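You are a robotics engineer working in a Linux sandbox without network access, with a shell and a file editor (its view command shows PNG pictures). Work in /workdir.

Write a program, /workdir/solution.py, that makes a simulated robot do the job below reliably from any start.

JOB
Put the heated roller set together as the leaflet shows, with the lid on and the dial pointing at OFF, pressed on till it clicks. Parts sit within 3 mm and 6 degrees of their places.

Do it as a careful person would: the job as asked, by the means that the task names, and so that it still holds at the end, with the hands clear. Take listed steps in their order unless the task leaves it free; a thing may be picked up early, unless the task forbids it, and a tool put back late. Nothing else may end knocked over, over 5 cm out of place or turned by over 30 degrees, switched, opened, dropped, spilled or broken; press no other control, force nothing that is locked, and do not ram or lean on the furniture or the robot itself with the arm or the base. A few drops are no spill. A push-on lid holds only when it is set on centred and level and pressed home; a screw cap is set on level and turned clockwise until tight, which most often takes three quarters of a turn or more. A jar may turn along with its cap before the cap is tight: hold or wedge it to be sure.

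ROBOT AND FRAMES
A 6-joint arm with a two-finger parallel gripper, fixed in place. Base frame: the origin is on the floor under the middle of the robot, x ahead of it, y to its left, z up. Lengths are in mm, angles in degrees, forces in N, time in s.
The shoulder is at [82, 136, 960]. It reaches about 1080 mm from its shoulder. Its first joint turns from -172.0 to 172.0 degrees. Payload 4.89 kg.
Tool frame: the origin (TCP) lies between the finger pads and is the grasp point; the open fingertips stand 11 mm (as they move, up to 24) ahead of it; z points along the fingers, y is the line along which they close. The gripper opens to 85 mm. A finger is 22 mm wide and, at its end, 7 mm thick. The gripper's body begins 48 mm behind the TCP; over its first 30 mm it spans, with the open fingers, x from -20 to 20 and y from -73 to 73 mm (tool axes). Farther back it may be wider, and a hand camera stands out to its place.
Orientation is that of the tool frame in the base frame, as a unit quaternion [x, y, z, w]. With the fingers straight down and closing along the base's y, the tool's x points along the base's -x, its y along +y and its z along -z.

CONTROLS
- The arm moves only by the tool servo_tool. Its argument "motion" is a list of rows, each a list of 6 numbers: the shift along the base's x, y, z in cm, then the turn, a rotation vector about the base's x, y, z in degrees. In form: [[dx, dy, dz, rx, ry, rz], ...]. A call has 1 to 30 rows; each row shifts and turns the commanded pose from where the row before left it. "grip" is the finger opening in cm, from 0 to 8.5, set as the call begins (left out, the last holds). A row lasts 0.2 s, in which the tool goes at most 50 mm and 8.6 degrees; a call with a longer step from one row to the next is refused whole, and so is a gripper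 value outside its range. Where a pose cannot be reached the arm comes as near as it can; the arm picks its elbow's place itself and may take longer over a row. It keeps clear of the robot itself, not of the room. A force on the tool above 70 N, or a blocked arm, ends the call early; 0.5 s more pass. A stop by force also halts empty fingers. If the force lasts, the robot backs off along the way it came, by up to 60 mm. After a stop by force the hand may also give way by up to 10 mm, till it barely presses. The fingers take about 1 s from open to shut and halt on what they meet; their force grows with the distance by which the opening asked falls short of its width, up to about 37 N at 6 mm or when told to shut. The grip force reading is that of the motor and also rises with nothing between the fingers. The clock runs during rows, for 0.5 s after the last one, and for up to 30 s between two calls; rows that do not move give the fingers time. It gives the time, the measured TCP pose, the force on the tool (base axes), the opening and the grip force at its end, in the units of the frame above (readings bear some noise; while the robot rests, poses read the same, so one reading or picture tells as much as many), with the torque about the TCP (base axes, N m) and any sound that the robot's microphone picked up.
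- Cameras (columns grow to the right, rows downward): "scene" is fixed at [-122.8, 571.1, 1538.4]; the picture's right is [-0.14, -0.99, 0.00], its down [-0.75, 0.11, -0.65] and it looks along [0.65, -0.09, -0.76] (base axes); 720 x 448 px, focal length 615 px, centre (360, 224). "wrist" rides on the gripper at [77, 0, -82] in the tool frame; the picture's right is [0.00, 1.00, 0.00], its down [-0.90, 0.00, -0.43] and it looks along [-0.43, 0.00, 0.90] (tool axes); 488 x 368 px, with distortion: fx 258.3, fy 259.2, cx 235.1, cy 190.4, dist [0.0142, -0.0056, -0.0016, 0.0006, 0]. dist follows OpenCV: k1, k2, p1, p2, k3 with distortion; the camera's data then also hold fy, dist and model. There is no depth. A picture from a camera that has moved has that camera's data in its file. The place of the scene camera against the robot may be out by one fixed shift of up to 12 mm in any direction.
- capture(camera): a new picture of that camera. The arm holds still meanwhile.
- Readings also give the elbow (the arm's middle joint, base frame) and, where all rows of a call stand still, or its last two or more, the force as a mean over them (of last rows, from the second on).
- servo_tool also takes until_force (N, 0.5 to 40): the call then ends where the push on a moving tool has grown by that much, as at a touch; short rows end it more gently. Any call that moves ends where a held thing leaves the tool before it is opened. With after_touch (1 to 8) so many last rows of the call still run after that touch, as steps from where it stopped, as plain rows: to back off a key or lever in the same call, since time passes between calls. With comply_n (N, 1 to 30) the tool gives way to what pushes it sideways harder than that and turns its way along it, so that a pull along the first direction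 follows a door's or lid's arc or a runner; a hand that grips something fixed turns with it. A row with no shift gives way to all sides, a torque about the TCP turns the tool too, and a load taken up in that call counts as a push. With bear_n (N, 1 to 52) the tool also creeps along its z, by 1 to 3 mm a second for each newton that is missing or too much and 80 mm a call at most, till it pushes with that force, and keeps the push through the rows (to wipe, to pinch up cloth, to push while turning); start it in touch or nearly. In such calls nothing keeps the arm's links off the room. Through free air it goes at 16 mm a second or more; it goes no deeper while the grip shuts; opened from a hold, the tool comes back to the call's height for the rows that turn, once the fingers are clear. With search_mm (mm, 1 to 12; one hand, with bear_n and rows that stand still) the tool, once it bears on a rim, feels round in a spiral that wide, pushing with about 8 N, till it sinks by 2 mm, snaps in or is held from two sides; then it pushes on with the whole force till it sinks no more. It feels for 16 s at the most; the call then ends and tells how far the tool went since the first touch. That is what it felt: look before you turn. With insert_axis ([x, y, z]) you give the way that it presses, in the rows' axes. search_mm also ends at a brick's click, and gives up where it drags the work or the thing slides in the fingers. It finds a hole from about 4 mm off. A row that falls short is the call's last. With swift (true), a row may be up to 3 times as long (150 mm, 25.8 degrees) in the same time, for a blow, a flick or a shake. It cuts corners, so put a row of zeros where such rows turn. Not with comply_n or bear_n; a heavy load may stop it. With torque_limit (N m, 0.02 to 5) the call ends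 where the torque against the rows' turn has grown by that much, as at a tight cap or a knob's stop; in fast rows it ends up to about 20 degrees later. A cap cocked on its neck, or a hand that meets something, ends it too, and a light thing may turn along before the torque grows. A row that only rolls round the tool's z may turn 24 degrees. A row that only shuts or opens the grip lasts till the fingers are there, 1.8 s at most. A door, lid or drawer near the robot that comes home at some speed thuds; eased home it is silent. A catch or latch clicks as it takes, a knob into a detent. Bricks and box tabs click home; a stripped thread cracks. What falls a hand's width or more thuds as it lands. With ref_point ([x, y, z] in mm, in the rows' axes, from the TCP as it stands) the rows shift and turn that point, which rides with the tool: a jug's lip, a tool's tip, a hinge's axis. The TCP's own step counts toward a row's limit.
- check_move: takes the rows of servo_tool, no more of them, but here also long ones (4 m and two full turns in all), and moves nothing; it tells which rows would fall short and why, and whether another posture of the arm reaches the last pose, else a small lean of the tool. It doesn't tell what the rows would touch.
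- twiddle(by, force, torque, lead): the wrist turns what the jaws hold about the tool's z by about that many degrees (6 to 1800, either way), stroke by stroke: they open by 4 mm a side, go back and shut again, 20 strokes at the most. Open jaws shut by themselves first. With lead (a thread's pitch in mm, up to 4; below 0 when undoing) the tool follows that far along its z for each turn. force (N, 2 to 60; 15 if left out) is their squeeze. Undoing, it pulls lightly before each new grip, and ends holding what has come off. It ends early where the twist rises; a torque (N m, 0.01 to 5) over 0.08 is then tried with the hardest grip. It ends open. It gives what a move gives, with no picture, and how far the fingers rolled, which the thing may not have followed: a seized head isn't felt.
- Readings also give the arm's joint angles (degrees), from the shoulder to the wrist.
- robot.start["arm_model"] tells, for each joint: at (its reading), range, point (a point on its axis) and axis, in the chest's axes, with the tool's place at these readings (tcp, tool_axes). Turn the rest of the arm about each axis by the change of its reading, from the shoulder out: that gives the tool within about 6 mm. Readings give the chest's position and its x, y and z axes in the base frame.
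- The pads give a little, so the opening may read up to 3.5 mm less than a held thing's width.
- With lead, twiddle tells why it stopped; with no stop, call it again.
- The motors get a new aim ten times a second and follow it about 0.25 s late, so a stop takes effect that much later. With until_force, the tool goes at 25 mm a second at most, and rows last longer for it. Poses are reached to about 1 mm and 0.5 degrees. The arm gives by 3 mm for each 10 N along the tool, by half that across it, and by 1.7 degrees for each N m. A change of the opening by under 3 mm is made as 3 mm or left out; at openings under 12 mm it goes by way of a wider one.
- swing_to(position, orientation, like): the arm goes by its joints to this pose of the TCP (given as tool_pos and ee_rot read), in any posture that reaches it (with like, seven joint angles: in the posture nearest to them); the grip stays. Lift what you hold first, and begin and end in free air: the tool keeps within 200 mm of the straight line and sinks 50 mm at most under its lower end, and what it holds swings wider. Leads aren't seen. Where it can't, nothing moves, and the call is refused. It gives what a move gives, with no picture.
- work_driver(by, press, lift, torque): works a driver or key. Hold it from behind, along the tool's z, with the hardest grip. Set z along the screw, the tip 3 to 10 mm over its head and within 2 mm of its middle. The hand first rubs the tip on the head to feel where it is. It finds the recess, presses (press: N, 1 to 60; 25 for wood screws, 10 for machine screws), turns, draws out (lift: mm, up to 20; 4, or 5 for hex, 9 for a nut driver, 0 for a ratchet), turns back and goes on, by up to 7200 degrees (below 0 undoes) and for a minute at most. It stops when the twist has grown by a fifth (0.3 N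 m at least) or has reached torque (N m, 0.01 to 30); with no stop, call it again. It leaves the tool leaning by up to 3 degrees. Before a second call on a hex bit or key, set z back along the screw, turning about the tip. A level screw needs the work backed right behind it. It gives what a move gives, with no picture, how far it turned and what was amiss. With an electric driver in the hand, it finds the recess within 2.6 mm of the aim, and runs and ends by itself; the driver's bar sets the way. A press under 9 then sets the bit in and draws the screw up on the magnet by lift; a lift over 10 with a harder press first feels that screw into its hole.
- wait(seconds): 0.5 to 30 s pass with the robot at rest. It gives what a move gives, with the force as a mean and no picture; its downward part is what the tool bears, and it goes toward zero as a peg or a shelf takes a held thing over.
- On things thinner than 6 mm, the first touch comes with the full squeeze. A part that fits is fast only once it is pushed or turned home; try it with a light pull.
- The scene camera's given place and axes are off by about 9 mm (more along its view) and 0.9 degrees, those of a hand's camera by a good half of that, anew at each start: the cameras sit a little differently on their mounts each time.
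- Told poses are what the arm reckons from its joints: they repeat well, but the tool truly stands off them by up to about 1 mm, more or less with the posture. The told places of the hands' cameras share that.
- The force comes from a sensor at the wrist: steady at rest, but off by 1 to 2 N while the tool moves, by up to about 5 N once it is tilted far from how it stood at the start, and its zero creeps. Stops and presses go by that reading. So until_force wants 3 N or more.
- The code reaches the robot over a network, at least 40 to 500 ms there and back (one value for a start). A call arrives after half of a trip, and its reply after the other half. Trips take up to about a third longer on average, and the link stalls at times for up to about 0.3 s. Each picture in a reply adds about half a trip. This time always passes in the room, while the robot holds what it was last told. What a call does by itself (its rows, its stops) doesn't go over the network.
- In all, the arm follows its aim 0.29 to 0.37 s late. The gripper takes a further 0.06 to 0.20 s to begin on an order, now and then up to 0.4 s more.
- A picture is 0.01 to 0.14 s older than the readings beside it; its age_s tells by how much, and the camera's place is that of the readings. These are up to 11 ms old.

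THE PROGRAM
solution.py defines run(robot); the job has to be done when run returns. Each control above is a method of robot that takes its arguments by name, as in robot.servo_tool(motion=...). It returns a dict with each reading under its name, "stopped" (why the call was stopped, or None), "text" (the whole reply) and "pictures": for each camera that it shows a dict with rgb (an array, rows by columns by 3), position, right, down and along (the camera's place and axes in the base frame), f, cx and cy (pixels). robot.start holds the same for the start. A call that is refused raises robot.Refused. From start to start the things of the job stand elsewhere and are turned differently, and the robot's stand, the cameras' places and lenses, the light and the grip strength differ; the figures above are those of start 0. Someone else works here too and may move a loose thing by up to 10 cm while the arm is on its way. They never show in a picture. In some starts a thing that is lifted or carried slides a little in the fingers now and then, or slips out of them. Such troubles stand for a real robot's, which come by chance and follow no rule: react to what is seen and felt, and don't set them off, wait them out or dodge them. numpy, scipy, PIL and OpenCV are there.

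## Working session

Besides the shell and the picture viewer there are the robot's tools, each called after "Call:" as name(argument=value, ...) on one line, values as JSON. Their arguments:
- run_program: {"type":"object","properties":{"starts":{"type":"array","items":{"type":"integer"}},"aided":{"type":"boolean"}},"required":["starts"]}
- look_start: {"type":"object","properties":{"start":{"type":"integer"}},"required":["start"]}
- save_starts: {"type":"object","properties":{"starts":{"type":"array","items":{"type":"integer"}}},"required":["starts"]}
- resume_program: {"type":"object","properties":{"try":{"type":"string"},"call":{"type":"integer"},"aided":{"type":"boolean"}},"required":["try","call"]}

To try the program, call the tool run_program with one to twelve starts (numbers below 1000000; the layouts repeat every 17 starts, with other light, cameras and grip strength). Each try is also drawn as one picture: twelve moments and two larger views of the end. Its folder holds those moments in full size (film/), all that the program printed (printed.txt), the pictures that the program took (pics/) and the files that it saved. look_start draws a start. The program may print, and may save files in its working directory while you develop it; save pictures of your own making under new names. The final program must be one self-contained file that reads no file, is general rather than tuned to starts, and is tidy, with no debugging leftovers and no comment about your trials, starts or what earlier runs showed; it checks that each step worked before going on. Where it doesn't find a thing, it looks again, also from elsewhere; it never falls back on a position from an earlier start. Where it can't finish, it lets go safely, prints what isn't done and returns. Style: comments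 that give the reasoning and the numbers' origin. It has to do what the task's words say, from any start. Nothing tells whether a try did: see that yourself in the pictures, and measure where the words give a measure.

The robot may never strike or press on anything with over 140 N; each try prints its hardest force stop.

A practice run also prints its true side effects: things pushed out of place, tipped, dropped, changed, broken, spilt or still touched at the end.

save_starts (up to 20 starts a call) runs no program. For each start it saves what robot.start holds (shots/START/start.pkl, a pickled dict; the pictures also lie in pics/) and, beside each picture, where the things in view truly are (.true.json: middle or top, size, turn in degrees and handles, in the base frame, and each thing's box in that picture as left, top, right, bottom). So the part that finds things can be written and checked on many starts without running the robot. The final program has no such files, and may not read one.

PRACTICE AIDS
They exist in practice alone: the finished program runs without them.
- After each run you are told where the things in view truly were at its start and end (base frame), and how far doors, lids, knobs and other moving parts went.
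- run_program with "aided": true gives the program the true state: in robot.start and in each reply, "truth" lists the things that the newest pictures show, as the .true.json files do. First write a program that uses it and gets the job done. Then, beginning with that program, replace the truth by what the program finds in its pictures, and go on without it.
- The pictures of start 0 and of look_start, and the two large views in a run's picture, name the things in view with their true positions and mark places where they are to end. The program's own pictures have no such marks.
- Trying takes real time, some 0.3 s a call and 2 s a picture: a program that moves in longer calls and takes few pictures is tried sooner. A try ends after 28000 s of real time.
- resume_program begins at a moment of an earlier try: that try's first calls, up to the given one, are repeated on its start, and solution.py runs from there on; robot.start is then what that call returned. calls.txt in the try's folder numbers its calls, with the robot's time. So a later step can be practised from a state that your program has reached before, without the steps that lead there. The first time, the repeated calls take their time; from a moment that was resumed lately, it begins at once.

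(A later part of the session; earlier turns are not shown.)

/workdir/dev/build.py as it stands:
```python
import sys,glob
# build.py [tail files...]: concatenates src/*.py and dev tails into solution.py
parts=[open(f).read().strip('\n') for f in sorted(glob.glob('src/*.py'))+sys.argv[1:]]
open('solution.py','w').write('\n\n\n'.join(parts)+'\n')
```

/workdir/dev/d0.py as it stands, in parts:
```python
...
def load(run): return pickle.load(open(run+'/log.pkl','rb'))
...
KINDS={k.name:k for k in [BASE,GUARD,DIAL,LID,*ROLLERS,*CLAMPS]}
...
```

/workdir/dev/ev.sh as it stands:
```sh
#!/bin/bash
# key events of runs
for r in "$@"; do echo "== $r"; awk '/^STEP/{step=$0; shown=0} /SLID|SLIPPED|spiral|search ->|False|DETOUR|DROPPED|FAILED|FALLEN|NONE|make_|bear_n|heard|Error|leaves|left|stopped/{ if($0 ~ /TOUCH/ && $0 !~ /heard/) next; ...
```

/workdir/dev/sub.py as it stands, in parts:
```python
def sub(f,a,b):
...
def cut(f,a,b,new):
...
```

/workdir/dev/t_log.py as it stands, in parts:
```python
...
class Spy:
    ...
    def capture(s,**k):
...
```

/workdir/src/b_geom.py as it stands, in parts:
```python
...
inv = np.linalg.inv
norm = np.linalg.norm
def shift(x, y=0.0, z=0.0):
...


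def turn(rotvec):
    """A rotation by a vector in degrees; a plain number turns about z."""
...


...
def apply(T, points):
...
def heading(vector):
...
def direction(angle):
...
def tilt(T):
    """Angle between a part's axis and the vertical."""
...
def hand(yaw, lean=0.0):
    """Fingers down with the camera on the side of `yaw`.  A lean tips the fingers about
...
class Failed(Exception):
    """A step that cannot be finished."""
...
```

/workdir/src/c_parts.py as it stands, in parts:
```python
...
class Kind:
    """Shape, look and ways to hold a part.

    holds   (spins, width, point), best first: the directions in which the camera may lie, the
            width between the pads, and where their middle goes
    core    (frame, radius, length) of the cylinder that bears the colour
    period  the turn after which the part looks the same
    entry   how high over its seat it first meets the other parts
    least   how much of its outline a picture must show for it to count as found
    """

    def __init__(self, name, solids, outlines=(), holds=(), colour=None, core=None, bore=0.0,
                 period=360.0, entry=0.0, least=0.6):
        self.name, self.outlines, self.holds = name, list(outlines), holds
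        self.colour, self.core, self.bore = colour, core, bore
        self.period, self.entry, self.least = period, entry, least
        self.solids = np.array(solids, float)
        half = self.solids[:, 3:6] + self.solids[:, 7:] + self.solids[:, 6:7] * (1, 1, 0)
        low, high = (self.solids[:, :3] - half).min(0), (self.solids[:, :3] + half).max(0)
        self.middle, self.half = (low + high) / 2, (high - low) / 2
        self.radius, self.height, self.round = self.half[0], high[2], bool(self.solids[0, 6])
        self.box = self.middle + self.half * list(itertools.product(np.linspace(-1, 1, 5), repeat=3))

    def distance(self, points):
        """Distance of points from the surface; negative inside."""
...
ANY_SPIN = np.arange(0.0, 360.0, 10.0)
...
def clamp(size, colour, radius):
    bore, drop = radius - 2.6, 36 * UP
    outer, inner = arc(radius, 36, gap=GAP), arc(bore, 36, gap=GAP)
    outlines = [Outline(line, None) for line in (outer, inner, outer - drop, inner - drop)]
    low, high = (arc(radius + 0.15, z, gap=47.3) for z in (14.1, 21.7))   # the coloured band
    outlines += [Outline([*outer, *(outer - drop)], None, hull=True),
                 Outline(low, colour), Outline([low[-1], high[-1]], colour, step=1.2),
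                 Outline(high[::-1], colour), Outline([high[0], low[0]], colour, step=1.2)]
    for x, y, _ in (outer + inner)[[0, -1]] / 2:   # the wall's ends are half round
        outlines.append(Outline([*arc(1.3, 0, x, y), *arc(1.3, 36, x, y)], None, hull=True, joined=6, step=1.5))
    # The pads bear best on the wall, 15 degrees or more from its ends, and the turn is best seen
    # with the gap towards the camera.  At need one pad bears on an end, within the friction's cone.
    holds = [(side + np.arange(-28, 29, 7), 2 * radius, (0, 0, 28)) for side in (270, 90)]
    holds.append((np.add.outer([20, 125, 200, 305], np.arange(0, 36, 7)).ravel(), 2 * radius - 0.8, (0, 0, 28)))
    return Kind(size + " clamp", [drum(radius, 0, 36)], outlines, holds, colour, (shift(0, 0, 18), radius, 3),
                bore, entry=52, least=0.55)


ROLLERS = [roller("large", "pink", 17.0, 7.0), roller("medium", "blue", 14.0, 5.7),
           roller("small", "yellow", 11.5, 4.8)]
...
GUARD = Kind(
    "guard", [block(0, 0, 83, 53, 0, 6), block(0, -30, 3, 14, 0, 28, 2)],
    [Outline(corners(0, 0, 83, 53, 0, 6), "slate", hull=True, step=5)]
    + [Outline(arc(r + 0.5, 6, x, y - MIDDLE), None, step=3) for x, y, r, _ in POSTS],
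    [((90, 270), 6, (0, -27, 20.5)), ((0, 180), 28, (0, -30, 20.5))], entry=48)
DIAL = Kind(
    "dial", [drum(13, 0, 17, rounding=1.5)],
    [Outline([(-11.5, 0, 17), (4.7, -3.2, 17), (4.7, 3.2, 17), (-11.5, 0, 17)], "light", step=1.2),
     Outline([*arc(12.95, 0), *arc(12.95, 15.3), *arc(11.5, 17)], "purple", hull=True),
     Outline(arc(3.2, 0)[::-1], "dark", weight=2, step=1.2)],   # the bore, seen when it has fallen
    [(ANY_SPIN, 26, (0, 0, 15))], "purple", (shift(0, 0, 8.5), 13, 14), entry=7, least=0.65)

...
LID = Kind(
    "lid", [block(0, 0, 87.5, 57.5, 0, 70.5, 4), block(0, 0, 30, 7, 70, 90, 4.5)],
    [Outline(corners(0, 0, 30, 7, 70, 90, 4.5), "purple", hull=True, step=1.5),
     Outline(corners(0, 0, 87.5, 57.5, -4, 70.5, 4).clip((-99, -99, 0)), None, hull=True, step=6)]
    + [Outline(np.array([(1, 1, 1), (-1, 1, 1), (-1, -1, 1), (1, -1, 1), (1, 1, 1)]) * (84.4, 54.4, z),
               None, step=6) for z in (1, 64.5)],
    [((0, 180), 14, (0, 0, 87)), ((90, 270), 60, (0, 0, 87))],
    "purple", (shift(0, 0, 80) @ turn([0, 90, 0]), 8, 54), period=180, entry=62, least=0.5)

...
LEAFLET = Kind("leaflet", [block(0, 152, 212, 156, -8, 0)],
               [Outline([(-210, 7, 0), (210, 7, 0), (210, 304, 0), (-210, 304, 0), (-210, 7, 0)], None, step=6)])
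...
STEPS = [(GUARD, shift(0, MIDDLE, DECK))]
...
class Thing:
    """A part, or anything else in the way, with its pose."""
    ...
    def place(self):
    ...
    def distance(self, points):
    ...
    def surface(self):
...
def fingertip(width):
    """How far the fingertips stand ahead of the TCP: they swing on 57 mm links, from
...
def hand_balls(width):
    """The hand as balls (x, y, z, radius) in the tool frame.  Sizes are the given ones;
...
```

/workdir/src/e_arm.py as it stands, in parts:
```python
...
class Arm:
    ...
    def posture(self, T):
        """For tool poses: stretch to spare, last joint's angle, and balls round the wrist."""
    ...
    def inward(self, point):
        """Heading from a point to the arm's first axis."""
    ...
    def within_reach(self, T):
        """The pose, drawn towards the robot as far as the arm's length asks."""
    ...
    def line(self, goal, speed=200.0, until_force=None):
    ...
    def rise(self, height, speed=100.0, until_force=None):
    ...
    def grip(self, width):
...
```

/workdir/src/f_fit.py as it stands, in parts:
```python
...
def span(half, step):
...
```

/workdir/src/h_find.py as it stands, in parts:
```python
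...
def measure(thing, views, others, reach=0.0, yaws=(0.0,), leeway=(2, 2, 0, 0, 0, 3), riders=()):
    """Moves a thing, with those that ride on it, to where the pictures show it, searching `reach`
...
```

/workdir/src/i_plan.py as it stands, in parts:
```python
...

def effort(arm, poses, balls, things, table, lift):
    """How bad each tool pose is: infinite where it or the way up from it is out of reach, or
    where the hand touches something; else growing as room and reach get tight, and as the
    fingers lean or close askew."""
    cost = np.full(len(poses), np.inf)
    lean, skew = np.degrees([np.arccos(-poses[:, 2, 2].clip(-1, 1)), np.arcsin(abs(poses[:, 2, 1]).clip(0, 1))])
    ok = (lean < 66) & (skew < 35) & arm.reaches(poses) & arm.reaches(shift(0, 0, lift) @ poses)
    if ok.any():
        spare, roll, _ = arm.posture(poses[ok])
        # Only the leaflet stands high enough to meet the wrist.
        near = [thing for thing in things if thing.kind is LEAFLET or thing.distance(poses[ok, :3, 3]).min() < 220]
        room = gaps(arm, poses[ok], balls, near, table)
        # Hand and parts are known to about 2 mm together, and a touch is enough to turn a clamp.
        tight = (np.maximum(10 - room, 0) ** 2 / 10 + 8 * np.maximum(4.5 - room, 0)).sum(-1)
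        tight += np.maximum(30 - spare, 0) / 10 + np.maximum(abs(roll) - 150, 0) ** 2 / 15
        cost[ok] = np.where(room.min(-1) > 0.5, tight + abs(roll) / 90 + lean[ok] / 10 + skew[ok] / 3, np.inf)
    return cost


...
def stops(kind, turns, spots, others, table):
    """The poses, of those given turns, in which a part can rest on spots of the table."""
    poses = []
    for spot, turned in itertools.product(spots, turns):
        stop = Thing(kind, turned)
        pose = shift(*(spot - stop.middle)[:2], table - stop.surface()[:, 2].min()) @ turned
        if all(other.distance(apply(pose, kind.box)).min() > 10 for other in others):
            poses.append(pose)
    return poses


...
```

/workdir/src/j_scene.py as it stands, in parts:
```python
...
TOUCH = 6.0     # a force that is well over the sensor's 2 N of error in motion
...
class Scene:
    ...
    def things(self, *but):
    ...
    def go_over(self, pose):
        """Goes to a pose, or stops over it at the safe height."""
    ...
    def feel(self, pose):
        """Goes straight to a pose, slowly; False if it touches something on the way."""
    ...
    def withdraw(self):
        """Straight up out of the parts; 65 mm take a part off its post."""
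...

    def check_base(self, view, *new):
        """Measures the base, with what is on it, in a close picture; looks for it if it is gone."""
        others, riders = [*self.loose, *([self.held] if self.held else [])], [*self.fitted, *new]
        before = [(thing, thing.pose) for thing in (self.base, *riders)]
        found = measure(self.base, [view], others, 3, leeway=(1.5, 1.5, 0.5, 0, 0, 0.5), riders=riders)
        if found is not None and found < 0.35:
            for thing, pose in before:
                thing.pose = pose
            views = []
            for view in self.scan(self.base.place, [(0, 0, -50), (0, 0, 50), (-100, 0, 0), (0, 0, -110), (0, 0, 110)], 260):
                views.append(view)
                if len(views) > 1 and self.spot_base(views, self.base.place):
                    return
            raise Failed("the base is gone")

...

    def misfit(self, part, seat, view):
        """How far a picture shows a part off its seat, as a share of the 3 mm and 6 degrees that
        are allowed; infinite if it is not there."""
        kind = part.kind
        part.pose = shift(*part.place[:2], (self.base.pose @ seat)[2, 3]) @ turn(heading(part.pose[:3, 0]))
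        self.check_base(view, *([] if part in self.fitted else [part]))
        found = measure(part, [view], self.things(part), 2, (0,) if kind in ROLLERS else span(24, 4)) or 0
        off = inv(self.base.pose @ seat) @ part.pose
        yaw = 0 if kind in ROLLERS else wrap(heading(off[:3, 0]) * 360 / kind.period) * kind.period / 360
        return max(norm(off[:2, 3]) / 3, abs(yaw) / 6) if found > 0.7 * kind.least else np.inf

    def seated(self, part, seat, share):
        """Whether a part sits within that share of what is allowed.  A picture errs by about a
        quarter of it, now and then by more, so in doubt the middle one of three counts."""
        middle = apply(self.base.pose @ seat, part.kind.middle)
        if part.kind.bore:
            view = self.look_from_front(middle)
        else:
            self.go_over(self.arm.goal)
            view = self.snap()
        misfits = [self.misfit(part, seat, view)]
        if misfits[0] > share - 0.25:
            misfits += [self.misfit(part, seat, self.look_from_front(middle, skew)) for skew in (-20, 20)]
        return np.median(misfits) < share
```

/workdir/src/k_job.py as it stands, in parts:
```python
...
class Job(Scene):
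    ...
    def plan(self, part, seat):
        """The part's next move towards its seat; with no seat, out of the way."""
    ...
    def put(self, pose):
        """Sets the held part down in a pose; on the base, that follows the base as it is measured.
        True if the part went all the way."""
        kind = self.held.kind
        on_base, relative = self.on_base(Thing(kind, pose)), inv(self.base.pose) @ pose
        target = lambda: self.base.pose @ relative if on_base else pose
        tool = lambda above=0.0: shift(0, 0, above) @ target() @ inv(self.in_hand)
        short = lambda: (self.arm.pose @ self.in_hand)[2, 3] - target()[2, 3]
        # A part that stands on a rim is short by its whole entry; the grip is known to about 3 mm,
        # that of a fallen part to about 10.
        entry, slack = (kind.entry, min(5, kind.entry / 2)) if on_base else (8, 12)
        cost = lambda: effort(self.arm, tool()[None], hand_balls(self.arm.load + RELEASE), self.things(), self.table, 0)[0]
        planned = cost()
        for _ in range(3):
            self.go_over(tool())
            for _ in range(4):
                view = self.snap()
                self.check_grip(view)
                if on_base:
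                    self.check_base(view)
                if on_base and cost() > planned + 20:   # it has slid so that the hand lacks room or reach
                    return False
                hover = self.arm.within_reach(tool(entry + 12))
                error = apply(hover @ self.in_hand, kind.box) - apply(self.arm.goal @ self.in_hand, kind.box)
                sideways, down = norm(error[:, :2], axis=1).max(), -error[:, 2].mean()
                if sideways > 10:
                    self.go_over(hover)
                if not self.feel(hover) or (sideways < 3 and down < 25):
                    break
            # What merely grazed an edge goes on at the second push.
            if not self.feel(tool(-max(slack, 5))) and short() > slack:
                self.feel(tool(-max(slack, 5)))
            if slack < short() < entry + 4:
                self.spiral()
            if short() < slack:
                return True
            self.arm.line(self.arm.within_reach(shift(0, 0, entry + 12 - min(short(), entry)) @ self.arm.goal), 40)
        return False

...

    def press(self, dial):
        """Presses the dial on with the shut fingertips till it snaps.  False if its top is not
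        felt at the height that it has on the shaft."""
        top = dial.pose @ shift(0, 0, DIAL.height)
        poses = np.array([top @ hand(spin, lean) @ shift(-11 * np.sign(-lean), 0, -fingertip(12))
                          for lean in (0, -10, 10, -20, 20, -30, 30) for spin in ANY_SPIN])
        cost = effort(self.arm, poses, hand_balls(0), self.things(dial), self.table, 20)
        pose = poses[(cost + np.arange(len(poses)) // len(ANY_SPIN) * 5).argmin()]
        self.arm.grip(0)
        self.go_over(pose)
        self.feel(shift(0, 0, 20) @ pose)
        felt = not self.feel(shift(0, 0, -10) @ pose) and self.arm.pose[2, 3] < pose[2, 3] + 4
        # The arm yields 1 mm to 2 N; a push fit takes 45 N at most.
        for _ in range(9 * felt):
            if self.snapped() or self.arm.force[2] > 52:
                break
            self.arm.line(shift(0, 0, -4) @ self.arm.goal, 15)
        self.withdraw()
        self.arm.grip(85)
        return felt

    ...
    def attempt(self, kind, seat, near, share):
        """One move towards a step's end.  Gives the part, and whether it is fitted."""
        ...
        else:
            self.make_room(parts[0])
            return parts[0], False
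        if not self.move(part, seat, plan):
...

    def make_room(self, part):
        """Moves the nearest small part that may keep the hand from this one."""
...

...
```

View /tmp/m.png

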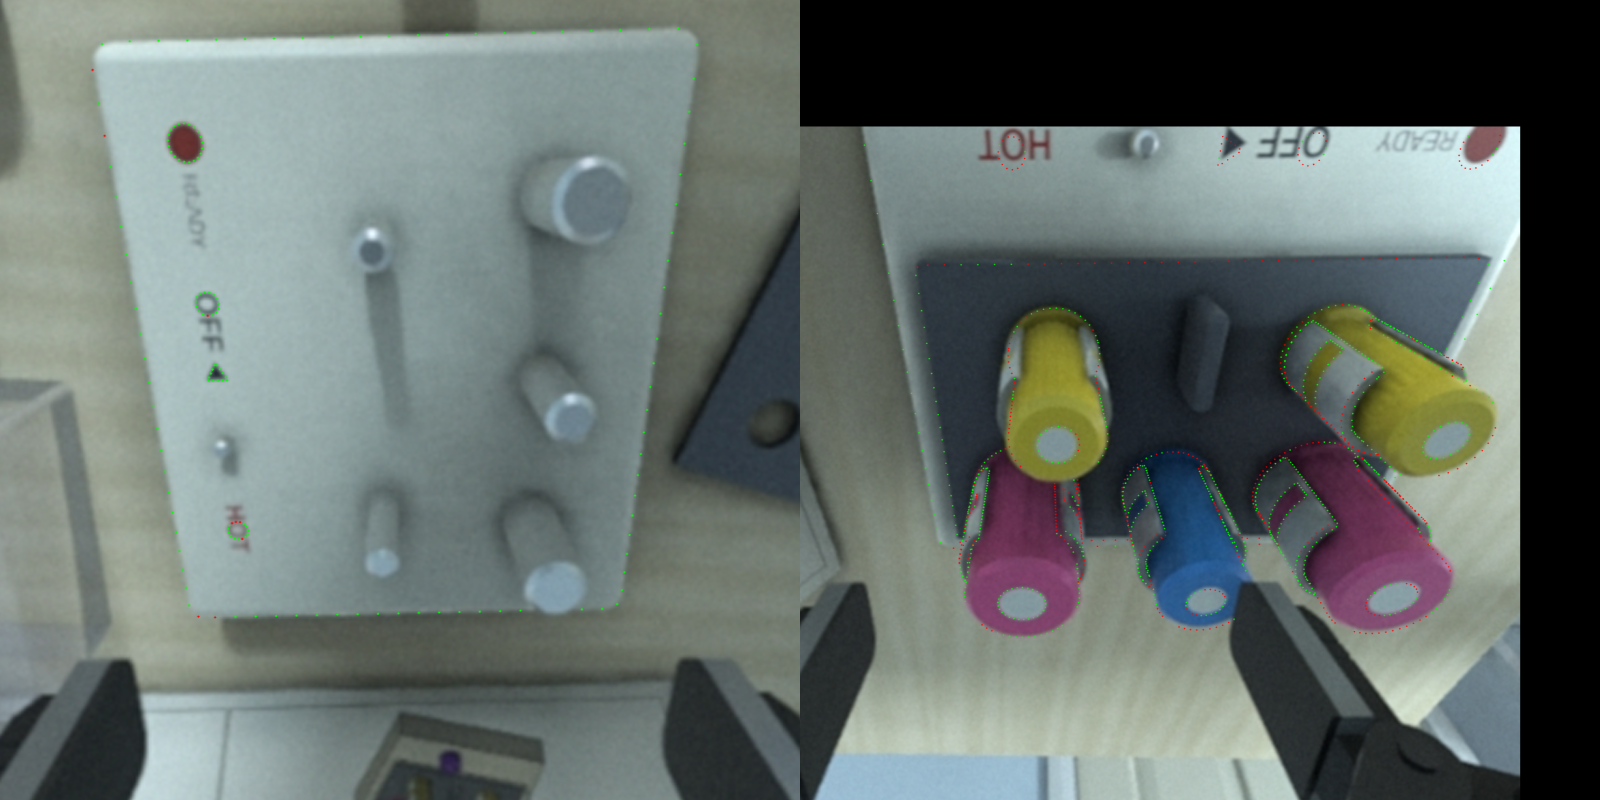

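```bash
cd /workdir; for r in 020_start1714 020_start1713 020_start1708; do echo $r; grep -B7 -A3 "the tool went" runs/$r/notes.txt | grep -v "inhand\|pic " | sed -e "s/{'bear_n[^}]*}//" -e "s/{'until_force': 6.0}//" -e 's/stopped in row//' | cut -c1-170; done | head -80
```

```text
020_start1714
    grip same 
    measure base 0.79 (619.5 597.0 740.0 y48.0 t0.0) moved [ 0.4 -0.2 -0.4] -0.3 
    #188 t430 [620.6, 671.8, 880.2] F [-1.6, -2.0, 0.1] w 39.5  [' 6: TOUCH']
    #190 t435 [620.4, 671.4, 842.6] F [-0.7, -1.1, -0.2] w 39.5  [' 12: TOUCH']
    #191 t437 [620.5, 671.6, 842.5] F [-2.9, -4.3, 0.8] w 39.5 {} []
    #192 t456 [616.2, 670.2, 830.1] F [-1.7, -3.3, 9.0] w 39.5  ['the tool went since the first touch: [-4.1, -1.3, -0.3]']
  spiral -> 
  put -> True
--
    grip same 
    measure base 0.72 (618.0 595.1 740.7 y48.6 t0.0) moved [ 0.3  0.3 -0. ] 0.1 
    #280 t641 [594.7, 558.7, 880.5] F [0.2, 0.2, -0.3] w 29.6  [' 6: TOUCH']
    #282 t643 [594.5, 558.5, 880.2] F [1.2, -0.4, 0.5] w 29.6  [' 3: TOUCH']
    #284 t653 [592.6, 555.3, 830.0] F [0.3, -1.0, 1.3] w 29.6  ['the tool went since the first touch: [-2.2, -3.0, 0.1]', ' 2: it sank and bears again, or is held from tw
  spiral -> 
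  put -> True
--
    grip same 
    measure base None (618.1 595.2 740.6 y48.3 t0.0) moved [0. 0. 0.] 0.0 
    #458 t1011 [679.0, 570.9, 816.4] F [0.1, -1.2, -0.2] w 25.5  [' 7: TOUCH']
    #460 t1014 [679.0, 570.8, 816.4] F [0.1, -1.1, -0.3] w 25.5  [' 3: TOUCH']
    #462 t1021 [677.2, 570.0, 808.7] F [0.0, 0.1, 0.5] w 25.5  ['the tool went since the first touch: [-2.0, -0.8, -7.5]', ' 2: it sank and bears again, or is held from t
  spiral -> 
  put -> True
--
    grip same 
    measure base 0.56 (617.4 595.7 739.7 y48.8 t0.0) moved [ 0.5 -0.2 -0.3] 0.4 
    #527 t1159 [601.4, 608.4, 884.6] F [-0.4, 0.5, -1.6] w 14.1  [' 20: TOUCH']
    #529 t1162 [601.1, 608.2, 884.4] F [-0.8, -0.9, -1.3] w 14.1  [' 3: TOUCH']
    #531 t1166 [601.5, 607.5, 878.9] F [0.1, -0.2, -0.6] w 14.1  ['the tool went since the first touch: [0.1, -1.4, -5.1]', ' 2: it sank and bears again, or is held from 
  spiral -> 
  put -> True
020_start1713
    grip same 
    measure base 0.61 (604.1 575.4 739.7 y-138.9 t0.0) moved [-0.2 -0.6  0.7] 0.1 
    #321 t748 [548.8, 607.6, 811.7] F [0.0, -0.3, 0.2] w 25.7  [' 7: TOUCH']
    #323 t751 [548.8, 607.4, 811.8] F [0.1, -0.2, 0.7] w 25.7  [' 3: TOUCH']
    #325 t757 [547.8, 607.9, 805.5] F [0.0, -0.4, 1.1] w 25.7  ['the tool went since the first touch: [-1.0, 0.2, -6.4]', ' 2: it sank and bears again, or is held from tw
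  spiral -> 
  put -> True
020_start1708
    grip same 
    measure base None (566.9 657.4 740.3 y-49.9 t0.0) moved [0. 0. 0.] 0.0 
    #302 t677 [534.8, 603.3, 813.3] F [-0.1, 0.4, -0.4] w 25.5  [' 7: TOUCH']
    #304 t680 [534.7, 603.3, 813.2] F [0.4, -0.2, -0.2] w 25.5  [' 3: TOUCH']
    #306 t685 [534.4, 603.8, 806.5] F [0.4, -0.4, 0.9] w 25.5  ['the tool went since the first touch: [-0.6, 0.2, -6.6]', ' 2: it sank and bears again, or is held from tw
  spiral -> 
  put -> True
```

```bash
cd /workdir; cat > /tmp/e.py <<'E'
exec(open('dev/sub.py').read())
# (a)
sub('src/c_parts.py','''    # with the gap towards the camera.  At need one pad bears on an end, within the friction's cone.
''','''    # with the gap towards the camera.  At need one pad bears on an end, up to 18 degrees off the
    # closing line: farther out, the end can slip off the pad's edge.
''')
sub('src/c_parts.py','np.add.outer([20, 125, 200, 305], np.arange(0, 36, 7))','np.add.outer([27, 125, 207, 305], np.arange(0, 29, 7))')
# (b)
sub('src/j_scene.py','''    def check_base(self, view, *new):
        """Measures the base, with what is on it, in a close picture; looks for it if it is gone."""
        others, riders = [*self.loose, *([self.held] if self.held else [])], [*self.fitted, *new]
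''','''    def check_base(self, view, part=None):
        """Measures the base, with what is fitted to it, in a close picture; looks for it if it is
        gone.  The part at work only counts as hiding things."""
        others = [*self.loose, *([part] if part else [])]
        riders = [rider for rider in self.fitted if rider is not part]
''')
sub('src/k_job.py','self.check_base(view)','self.check_base(view, self.held)')
cut('src/j_scene.py','        kind = part.kind\n        part.pose = shift(*part.place[:2]','        off = inv(self.base.pose @ seat)','''        kind = part.kind
        self.check_base(view, part)
        self.centre(part, seat)
        found = measure(part, [view], self.things(part), 5 if kind is LID else 2,
                        (0,) if kind in ROLLERS else span(24, 4)) or 0
''')
sub('src/j_scene.py','''    def misfit(self, part, seat, view):''','''    def centre(self, part, seat):
        """Takes a part to stand in the middle of its seat, turned as it is."""
        part.pose = shift((self.base.pose @ seat)[:3, 3]) @ turn(heading(part.pose[:3, 0]))

    def misfit(self, part, seat, view):''')
sub('src/j_scene.py','''        return np.median(misfits) < share''','''        if np.median(misfits) >= share:
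            return False
        # Posts and shaft leave under 1 mm of play, so the seat tells the place better than a picture.
        self.centre(part, seat)
        return True''')
# (c)
sub('src/c_parts.py','''    entry   how high over its seat it first meets the other parts
''','''    entry   how high over its seat it first meets the other parts
    slack   how far short of its seat it may seem to stop: half the lowest ledge that can hold it
''')
sub('src/c_parts.py','period=360.0, entry=0.0, least=0.6):','period=360.0, entry=0.0, slack=5.0, least=0.6):')
sub('src/c_parts.py','self.period, self.entry, self.least = period, entry, least','self.period, self.entry, self.slack, self.least = period, entry, slack, least')
sub('src/c_parts.py','entry=7, least=0.65','entry=7, slack=3.5, least=0.65')
sub('src/c_parts.py','period=180, entry=62, least=0.5','period=180, entry=62, slack=3, least=0.5')
sub('src/k_job.py','''        # A part that stands on a rim is short by its whole entry; the grip is known to about 3 mm,
        # that of a fallen part to about 10.
        entry, slack = (kind.entry, min(5, kind.entry / 2)) if on_base else (8, 12)
''','''        # The grip on a part that goes to the table may be that on a fallen one, known to 10 mm.
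        entry, slack = (kind.entry, kind.slack) if on_base else (8, 12)
''')
sub('src/k_job.py','''            # What merely grazed an edge goes on at the second push.
            if not self.feel(tool(-max(slack, 5))) and short() > slack:
                self.feel(tool(-max(slack, 5)))
''','''            # What merely grazes an edge goes on at the next push; what stands on a rim does not.
            for _ in range(5):
                before = short()
                if self.feel(tool(-max(slack, 5))) or short() < slack or short() > before - 2:
                    break
''')
# (d)
sub('src/k_job.py','''        top = dial.pose @ shift(0, 0, DIAL.height)
        poses = np.array([top @ hand(spin, lean) @ shift(-11 * np.sign(-lean), 0, -fingertip(12))
                          for lean in (0, -10, 10, -20, 20, -30, 30) for spin in ANY_SPIN])
        cost = effort(self.arm, poses, hand_balls(0), self.things(dial), self.table, 20)
        pose = poses[(cost + np.arange(len(poses)) // len(ANY_SPIN) * 5).argmin()]
        self.arm.grip(0)
        self.go_over(pose)
        self.feel(shift(0, 0, 20) @ pose)
        felt = not self.feel(shift(0, 0, -10) @ pose) and self.arm.pose[2, 3] < pose[2, 3] + 4
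''','''        felt = self.touch(dial, [(0, 0, DIAL.height)])
''')
sub('src/k_job.py','''    def press(self, dial):
        """Presses the dial on with the shut fingertips till it snaps.  False if its top is not
        felt at the height that it has on the shaft."""
''','''    def touch(self, part, points):
        """Sets the shut fingertips on the handiest of some points on a part's top, as upright as
        reach allows.  False if the top is not felt at the height that it should have."""
        poses = np.array([part.pose @ shift(point) @ hand(spin, lean) @ shift(11 * np.sign(lean), 0, -fingertip(12))
                          for point in points for lean in range(-50, 51, 10) for spin in ANY_SPIN])
        cost = effort(self.arm, poses, hand_balls(0), self.things(part), self.table, 20)
        if cost.min() == np.inf:
            raise Failed(f"the hand cannot get at the {part.kind.name}")
        pose = poses[(cost + [180 - tilt(pose) for pose in poses]).argmin()]
        self.arm.grip(0)
        self.go_over(pose)
        self.feel(self.arm.within_reach(shift(0, 0, 20) @ pose))
        return not self.feel(shift(0, 0, -10) @ pose) and self.arm.pose[2, 3] < pose[2, 3] + 4

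    def press(self, dial):
        """Presses the dial on till it snaps.  False if it does not stand on the shaft."""
''')
sub('src/k_job.py','''            self.make_room(parts[0])
''','''            if not (kind is GUARD and self.draw_in(parts[0], seat)):
                self.make_room(parts[0])
''')
sub('src/k_job.py','''    def make_room(self, part):''','''    def draw_in(self, guard, seat):
        """Where the guard's grip is beyond reach, draws it by a near corner of its plate to a place
        where it can be taken.  False if there is no free way to such a place."""
        home, others, options = guard.pose, self.things(guard), []
        for angle in self.arm.inward(guard.place) + span(90, 15):
            for length in range(10, 101, 10):
                guard.pose = shift(length * direction(angle)) @ home
                if min(clearance(guard, other) for other in others) < 5:
                    break
                options.append((self.plan(guard, seat).cost + length / 20, angle, length))
        guard.pose = home
        cost, angle, length = min(options, default=(np.inf, 0, 0))
        if cost == np.inf or not guard.upright:
            return False
        if self.touch(guard, [(x, y, 6) for x in (-68, 68) for y in (-40, 0, 40)]):
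            self.arm.rise(-3, 15)   # about 8 N, for the fingertips to grip the plate
            self.arm.line(shift(length * direction(angle)) @ self.arm.goal, 25, 3 * TOUCH)
        self.withdraw()
        guard.pose = shift(length * direction(angle)) @ home
        self.loose.remove(guard)
        self.lost.append(guard)
        return True

    def make_room(self, part):''')
sub('src/i_plan.py','''def effort(arm,''','''def clearance(a, b):
    """The free space between two things, roughly."""
    return min(a.distance(apply(b.pose, b.kind.box)).min(), b.distance(apply(a.pose, a.kind.box)).min())


def effort(arm,''')
sub('src/i_plan.py','''        stop = Thing(kind, turned)
        pose = shift(*(spot - stop.middle)[:2], table - stop.surface()[:, 2].min()) @ turned
        if all(other.distance(apply(pose, kind.box)).min() > 10 for other in others):
            poses.append(pose)
''','''        stop = Thing(kind, turned)
        stop.pose = shift(*(spot - stop.middle)[:2], table - stop.surface()[:, 2].min()) @ turned
        if all(clearance(stop, other) > 10 for other in others):
            poses.append(stop.pose)
''')
E
python /tmp/e.py; cat dev/sub.py; cat dev/t_step.py | head -30; tail -3 runs/020_start1701/calls.txt; grep -n "def misfit" -A14 src/j_scene.py
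```

```text
def sub(f,a,b):
    f='/workdir/'+f; s=open(f).read(); assert s.count(a)==1,(f,a,s.count(a)); open(f,'w').write(s.replace(a,b))
def cut(f,a,b,new):
    f='/workdir/'+f; s=open(f).read(); assert s.count(a)==1,(f,a,s.count(a)); i=s.index(a); j=s.index(b,i) if b else len(s); open(f,'w').write(s[:i]+new+s[j:])
import pickle
def run(robot):
    def rep(tag,r):
        c=robot.capture(camera='wrist')
        print(tag,r['time'],r['tool_pos'],r['ft_force'],[(t['name'][:6]+t['name'][-2:],t['centre'],t['tilt']) for t in c['truth'] if 'medium h' in t['name'] or ('large roller c' in t['name'] and t['centre'][0]>300)])
    r=robot.servo_tool(motion=[[0]*6]*2,grip=4.8); rep('g',r)
    for i in range(8):
        r=robot.servo_tool(motion=[[0,0,-0.4,0,0,0]]*2+[[0,0,-0.2,0,0,0]],until_force=6); rep(i,r)
35 99.0 s servo_tool
36 101.7 s servo_tool
37 104.3 s servo_tool
247:    def misfit(self, part, seat, view):
248-        """How far a picture shows a part off its seat, as a share of the 3 mm and 6 degrees that
249-        are allowed; infinite if it is not there."""
250-        kind = part.kind
251-        self.check_base(view, part)
252-        self.centre(part, seat)
253-        found = measure(part, [view], self.things(part), 5 if kind is LID else 2,
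254-                        (0,) if kind in ROLLERS else span(24, 4)) or 0
255-        off = inv(self.base.pose @ seat) @ part.pose
256-        yaw = 0 if kind in ROLLERS else wrap(heading(off[:3, 0]) * 360 / kind.period) * kind.period / 360
257-        return max(norm(off[:2, 3]) / 3, abs(yaw) / 6) if found > 0.7 * kind.least else np.inf
258-
259-    def seated(self, part, seat, share):
260-        """Whether a part sits within that share of what is allowed.  A picture errs by about a
261-        quarter of it, now and then by more, so in doubt the middle one of three counts."""
```

```bash
cd /workdir; cat > dev/mkres.py <<'E'
import pickle,sys,numpy as np
s=pickle.load(open(sys.argv[1]+'/log.pkl','rb'))['start']
m={k:np.array(v).tolist() if k!='x' else v for k,v in s['arm_model'].items()}
open('/workdir/dev/t_res.py','w').write('''
_run2=run
def run(robot):
    class P:
        Refused=robot.Refused
        servo_tool=staticmethod(robot.servo_tool); capture=staticmethod(robot.capture)
    a=robot.capture(camera='scene'); b=robot.capture(camera='wrist')
    P.start={**robot.start,'arm_model':%r,'chest position':%r,'pictures':{**a['pictures'],**b['pictures']}}
    _run2(P)
'''%(m,list(s['chest position'])))
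E
python dev/mkres.py runs/020_start1701; cut -c1-300 dev/t_res.py; python dev/build.py dev/t_log.py dev/t_res.py; cat > /tmp/t.py <<'E'
exec(open('/workdir/dev/d0.py').read())
D=load('runs/020_start1701'); L=D['log']; l=L[-1]
class R: start=D['start']
J=Job(R); J.table=l['table']
th=[Thing(KINDS.get(n,LEAFLET),p) for n,p in l['things']]
J.base,J.leaflet,J.loose=th[0],th[1],[t for t in th[2:] if t.kind is not GUARD]
class Stop(Exception): pass
for xy in ((637.4,894),(657,930),(588,945),(529,982)):
    g=Thing(GUARD,shift(*xy,739.6)@turn(26.1)); J.loose.append(g)
    def go(p): print(' pose',p[:3,3],180-tilt(p),J.arm.posture(p)[0],apply(inv(g.pose),p[:3,3])); raise Stop
    J.go_over=go; J.arm.grip=lambda w:0
    t=time.time()
    try: print(J.draw_in(g,STEPS[0][1]))
    except (Stop,Failed) as e:
        f=sys.exc_info()[2].tb_next.tb_frame.f_locals; print(e,f['cost'],f['angle'],f['length'],time.time()-t)
    J.loose.remove(g)
E
python /tmp/t.py
```

```text
_run2=run
def run(robot):
    class P:
        Refused=robot.Refused
        servo_tool=staticmethod(robot.servo_tool); capture=staticmethod(robot.capture)
    a=robot.capture(camera='scene'); b=robot.capture(camera='wrist')
    P.start={**robot.start,'arm_model':{'at': [79.62, 14.85, 0.0, 89.89, 104.74, 89.99, 79.62], 'range': [[-170.0, 170.0], [-95.0, 112.0], [0.0, 0.0], [2.0, 164.0], [-66.0, 273.0], [-170.0, 170.0], [-175.0, 175.0]], 'point': [[60.0, 0.0, 0.0], [-75.7, 24.9, 0.0], [-75.7, 24.9, 0.0], [72.7, 108.4, 41
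    _run2(P)
 pose [595.12 829.93 771.91] 19.99999999999997 16.081640387837297 [-66.16 -38.94  32.31]
 24.940372940472926 -137.85845394110802 80 6.684180974960327
 pose [612.15 862.11 771.88] 30.0 10.295305473846383 [-70.14 -41.24  32.28]
 27.353870175509574 -122.69940726515681 100 7.2798991203308105
 pose [543.15 877.11 771.88] 30.0 32.28161444237958 [-70.14 -41.24  32.28]
 13.408851481862555 -149.19544788689294 100 10.121641635894775
 pose [484.53 913.9  771.88] 30.0 26.726172441776157 [-69.89 -41.59  32.28]
 12.334386153441216 -115.53147049493818 100 11.14294695854187
```

Call:
resume_program(try="020_start1701", call=37, aided=true)

```text
start 1701: the program ran to its end; ended at 1126 s after 449 calls; force stops 0; side effects: none; picture: runs/021_start1701/film.png
truly, at the start (base frame, mm): heated roller base middle [597.0, 639.0, 783.0], turned -49.0 degrees; grey heat guard middle [567.0, 891.0, 754.0], turned 26.0 degrees; large heated roller middle [549.0, 443.0, 768.0], turned 39.0 degrees; large roller clamp middle [374.0, 766.0, 758.0], turned -66.0 degrees; medium heated roller middle [448.0, 723.0, 768.0], turned -4.0 degrees; medium roller clamp middle [757.0, 669.0, 758.0], turned 42.0 degrees; large heated roller middle [487.0, 530.0, 768.0], turned -154.0 degrees; large roller clamp middle [736.0, 256.0, 758.0], turned -111.0 degrees; small heated roller middle [745.0, 366.0, 768.0], turned -45.0 degrees; small roller clamp middle [390.0, 585.0, 758.0], turned 56.0 degrees; small heated roller middle [296.0, 678.0, 768.0], turned -73.0 degrees; small roller clamp middle [602.0, 391.0, 758.0], turned -130.0 degrees; clear roller lid middle [777.0, 496.0, 785.0], turned -37.0 degrees; purple heat dial middle [641.0, 331.0, 748.0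], turned 166.0 degrees
truly, at the end (base frame, mm): heated roller base middle [597.0, 639.0, 783.0], turned -49.0 degrees; grey heat guard middle [611.0, 652.0, 792.0], turned -49.0 degrees; large heated roller middle [667.0, 628.0, 812.0], turned 22.0 degrees; large roller clamp middle [598.0, 711.0, 806.0], turned -49.0 degrees; medium heated roller middle [631.0, 669.0, 812.0], turned -15.0 degrees; medium roller clamp middle [633.0, 671.0, 806.0], turned -51.0 degrees; large heated roller middle [597.0, 710.0, 812.0], turned -118.0 degrees; large roller clamp middle [669.0, 630.0, 806.0], turned -49.0 degrees; small heated roller middle [621.0, 601.0, 812.0], turned -19.0 degrees; small roller clamp middle [565.0, 670.0, 806.0], turned -48.0 degrees; small heated roller middle [563.0, 668.0, 812.0], turned -93.0 degrees; small roller clamp middle [623.0, 603.0, 806.0], turned -51.0 degrees; clear roller lid middle [611.0, 652.0, 823.0], turned -49.0 degrees; purple heat dial middle [565.0, 583.0, 787.0], turned -47.0 degrees; leaflet middle [916.0, 736.0, 873.0], turned -39.0 degrees
The roller set is put together.
pics 94 calls 447 t 1126 cpu 113 {'SLID': 8, 'spiral': 1, 'search ->': 1, 'False': 2, 'NONE': 37}
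```

```bash
cd /workdir; awk '/^STEP 0/,/^STEP 1/' runs/021_start1701/notes.txt | grep -v " plan \|inhand" | cut -c1-190; W=150 dev/ev.sh runs/021_start1701 | grep -v NONE; grep -h "measure base" runs/021_start1701/notes.txt | sed 's/.*base \([0-9.None]*\).*err/\1/' | cut -c1-32 | paste - - - -;  grep -h "misfit" runs/021_start1701/notes.txt | tr -d '\n'
```

```text
STEP 0 guard #20 t170
    #25 t193 [595.0, 829.7, 771.9] F [1.3, 0.6, 0.5] w 0.0 {'until_force': 6.0} ['stopped in row 9: TOUCH']
    #28 t201 [536.4, 775.6, 771.8] F [2.0, 2.0, 5.9] w 0.0 {'until_force': 18.0} []
  pic 8 #33 t210 look_at<scan<search lag [ 0.1 -0.9 -0.4]
    find guard [(0.83, '(578.7 839.3 739.5 y25.8 t0.0)')]
  search -> 
  pic 9 #37 t217 take<f<move lag [ 0.2 -0.7 -0.2]
    examine guard 0.96 (578.7 839.6 739.5 y25.9 t0.0) moved [0.1 0.4 0. ] 0.1 err [ 0.7 -0.4 -0.5] yaw -0.1 truetilt 0
  pic 10 #44 t234 close_on<take<f lag [-0.3 -0.6  0.8]
    measure guard 0.9 (579.4 838.9 739.5 y25.9 t0.0) moved [ 0.4 -0.  -0. ] -0.1 err [ 0.4 -0.1 -0.5] yaw -0.1 truetilt 0
  take -> True
  pic 11 #48 t243 put<f<move lag [-0.6 -0.5  0. ]
    grip SLID foot [1.  0.  3.6] rot [-0.  -0.   0.1] err [ 0.1 -1.3 -1.2] yaw -0.0 truetilt 1
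    measure base 0.78 (596.8 637.5 739.1 y-49.1 t0.0) moved [-0.3 -1.1 -0.6] -0.1 err [-0.2 -1.5 -0.9] yaw -0.1 truetilt 0
    #50 t250 [585.9, 635.2, 816.7] F [0.9, 1.0, 0.5] w 28.0 {'until_force': 6.0} ['stopped in row 18: TOUCH']
  put -> True
  pic 12 #55 t258 seated<f<attempt lag [-0.1  0.5  0.2]
    measure base 0.87 (597.0 637.4 738.4 y-49.1 t0.0) moved [ 0.2 -0.2 -0.7] 0.1 err [-0.  -1.6 -1.6] yaw -0.1 truetilt 0
    measure guard 0.76 (611.0 652.3 776.4 y-49.0 t0.0) moved [-0.9  1.9  0. ] 0.1 err [ 0.   0.3 -1.6] yaw -0.0 truetilt 0
  misfit -> 0.72
  pic 13 #58 t264 look_at<look_from_front<seated lag [ 0.1 -0.4  0.5]
    measure base 0.79 (598.8 637.8 738.7 y-49.8 t0.0) moved [1.8 0.5 0.3] -0.7 err [ 1.8 -1.2 -1.3] yaw -0.8 truetilt 0
    measure guard 0.74 (612.5 652.1 776.7 y-49.1 t0.0) moved [-1.5  1.5  0. ] -0.1 err [ 1.5  0.1 -1.3] yaw -0.1 truetilt 0
  misfit -> 0.69
  pic 14 #60 t268 look_at<look_from_front<seated lag [ 0.2  0.2 -0.3]
    measure base 0.98 (597.1 638.6 740.0 y-48.9 t0.0) moved [-1.7  0.8  1.3] 0.9 err [ 0.1 -0.4  0. ] yaw 0.1 truetilt 0
    measure guard 0.69 (610.4 650.4 778.0 y-48.9 t0.0) moved [-1.7 -1.2 -0. ] 0.2 err [-0.6 -1.6  0. ] yaw 0.1 truetilt 0
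  misfit -> 0.7
  seated -> True
STEP 1 medium roller #60 t268
== runs/021_start1701
STEP 0 guard #20 t170
  search -> 
    grip SLID foot [1.  0.  3.6] rot [-0.  -0.   0.1] err [ 0.1 -1.3 -1.2] yaw -0.0 truetilt 1
STEP 2 large roller #82 t313
    grip SLID foot [-2.  -0.1  3.5] rot [ 0.1 -2.5 -0. ] err [1.1 1.1 0.2] yaw -110.9 truetilt 0
    grip SLID foot [3.2 0.1 0.5] rot [-0.   3.6  0. ] err [ 0.4 -0.6 -0.3] yaw -110.9 truetilt 2
STEP 4 medium clamp #130 t409
    grip SLID foot [ 0.4 -0.3  0.1] rot [ 1.5  0.8 -4.1] err [ 0.2  0.3 -0.8] yaw 2.3 truetilt 0
STEP 9 small clamp #271 t738
    grip SLID foot [ 2.2  0.1 -6. ] rot [-0.1 -5.1 -0.7] err [-3.4 -0.5  2.8] yaw -0.3 truetilt 0
  put -> False
  seated -> False
STEP 10 small clamp #350 t911
    grip SLID foot [ 1.5  0.2 -1.6] rot [ 0.1  0.4 -1.4] err [-1.1 -1.   1.6] yaw 1.6 truetilt 0
STEP 11 dial #374 t966
    grip SLID foot [ 0.7  0.1 -1.7] rot [ 0.1 -3.   1.9] err [-0.4 -0.7  1.6] yaw -2.5 truetilt 0
    #397 t1022 [565.8, 583.4, 808.8] F [-1.5, -1.1, 2.8] w 25.9  ['the tool went since the first touch: [-0.7, -0.7, -6.2]', ' 2: it sank and bears ag
  spiral -> 
    #413 t1055 [566.4, 583.1, 818.9] F [-4.0, -5.2, 29.2] w 0.0 {} ['heard: snap']
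STEP 12 lid #425 t1076
    grip SLID foot [-0.8  0.1 -0.5] rot [-0.2 -1.3  0. ] err [-0.4 -0.3  0.2] yaw -179.8 truetilt 0
0.95 [ 0.1 -0.3 -0.2] yaw -0.0 t	0.78 [-0.2 -1.5 -0.9] yaw -0.1 t	0.87 [-0.  -1.6 -1.6] yaw -0.1 t	0.79 [ 1.8 -1.2 -1.3] yaw -0.8 t
0.98 [ 0.1 -0.4  0. ] yaw 0.1 tr	0.83 [-0.1 -0.3 -1. ] yaw 0.1 tr	0.82 [-0.2 -0.6 -0.8] yaw 0.1 tr	0.84 [-0.2 -0.6 -0.7] yaw -0.1 t
0.84 [-0.2 -0.5 -0.5] yaw -0.0 t	0.83 [-0.  -0.6 -0.6] yaw -0.1 t	0.86 [-0.1 -0.5 -0.7] yaw -0.0 t	0.93 [-0.2 -0.6 -0.2] yaw -0.2 t
0.95 [ 0.2 -0.6 -0.1] yaw -0.2 t	0.89 [-0.6  0.  -0.9] yaw -0.2 t	0.87 [-0.6 -0.2 -0.6] yaw -0.1 t	0.87 [ 0.  -0.  -0.8] yaw -0.4 t
0.89 [-0.1 -0.1 -0.6] yaw -0.4 t	0.87 [-0.2  0.2 -0.8] yaw -0.4 t	0.78 [ 0.1 -0.6 -0.6] yaw -0.0 t	0.72 [-0.1  0.1 -0.5] yaw -0.5 t
0.72 [ 0.  -0.  -0.5] yaw -0.5 t	0.67 [-0.1  0.5 -0.8] yaw -0.6 t	0.74 [-0.5 -0.  -0.6] yaw -0.0 t	0.66 [-0.4 -0.3  0.3] yaw -0.2 t
0.62 [-0.4  0.3 -0.8] yaw -0.4 t	0.65 [ 0.2 -0.  -0.8] yaw -0.4 t	0.65 [-0.2  0.6 -0.9] yaw -0.5 t	0.68 [ 0.2  0.1 -1. ] yaw -0.4 t
0.68 [-0.3 -0.1 -0.7] yaw -0.3 t	0.68 [ 0.3  0.5 -1.3] yaw -0.3 t	0.64 [-0.4 -0.1 -0. ] yaw -0.2 t	0.76 [-0.2 -0.4 -1.1] yaw 0.1 tr
0.72 [ 0.  -0.2 -1.1] yaw 0.0 tr	0.71 [-0.4 -0.3 -0.8] yaw 0.0 tr	0.72 [-0.1 -0.4 -0.9] yaw -0.1 t	0.79 [-0.2 -0.4 -0.8] yaw 0.2 tr
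0.81 [-0.2 -0.6 -0.9] yaw 0.2 tr	0.71 [ 0.1 -0.2 -0.7] yaw 0.1 tr	0.72 [ 0.2 -0.5 -0.6] yaw 0.1 tr	0.67 [ 0.   0.3 -0.9] yaw 0.2 tr
0.81 [-0.2 -0.3 -0.7] yaw 0.2 tr	0.69 [-0.1 -0.1 -0.7] yaw 0.1 tr	0.68 [-0.  -0.2 -0.6] yaw -0.2 t	0.58 [ 0.1  0.  -0.5] yaw -0.1 t
0.8 [-0.2 -0.1 -0.6] yaw 0.2 tru	None [-0.2 -0.1 -0.6] yaw 0.2 tr	0.69 [-0.  -0.2 -0.4] yaw 0.1 tr	0.5 [ 0.3  0.3 -1. ] yaw -0.4 tr
0.6 [-0.1  0.3 -0.7] yaw -0.3 tr	0.54 [-0.1  0.3 -0.4] yaw -0.3 t	0.63 [ 0.2 -0.  -0.5] yaw 0.1 tr	0.62 [-0.  -0.2 -0.6] yaw -0.0 t
0.61 [-0.4 -0.3 -0.7] yaw -0.2 t	0.63 [-0.4 -0.4 -0.6] yaw -0.1 t		
  misfit -> 0.72  misfit -> 0.69  misfit -> 0.7  misfit -> 0.12  misfit -> 0.15  misfit -> 0.14  misfit -> 0.54  misfit -> 0.46  misfit -> 0.47  misfit -> 0.68  misfit -> 0.62  misfit -> 0.78  misfit -> 0.39  misfit -> 0.54  misfit -> 0.5  misfit -> 0.39  misfit -> 0.71  misfit -> 0.56  misfit -> 0.68  misfit -> 0.4  misfit -> 0.06  misfit -> 0.21  misfit -> 0.71  misfit -> 0.89  misfit -> 0.53  misfit -> 0.32  misfit -> 0.31  misfit -> 0.15  misfit -> 0.62  misfit -> 0.65  misfit -> 0.46  misfit -> 0.35  misfit -> 0.25  misfit -> 0.03
```

```bash
cd /workdir; cat > /tmp/e.py <<'E'
exec(open('dev/sub.py').read())
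sub('src/j_scene.py','''        return max(norm(off[:2, 3]) / 3, abs(yaw) / 6) if found > 0.7 * kind.least else np.inf
''','''        # A part on a post or the shaft cannot be off by 1 mm, so a picture's error of that size is let off.
        away = norm(off[:2, 3]) - (kind is not LID)
        return max(away / 3, abs(yaw) / 6) if found > 0.7 * kind.least else np.inf
''')
sub('src/j_scene.py','''        # Posts and shaft leave under 1 mm of play, so the seat tells the place better than a picture.
        self.centre(part, seat)
''','''        self.centre(part, seat)   # the seat tells the place better than a picture
''')
E
python /tmp/e.py; python dev/build.py dev/t_log.py
```

```text
(no output)
```

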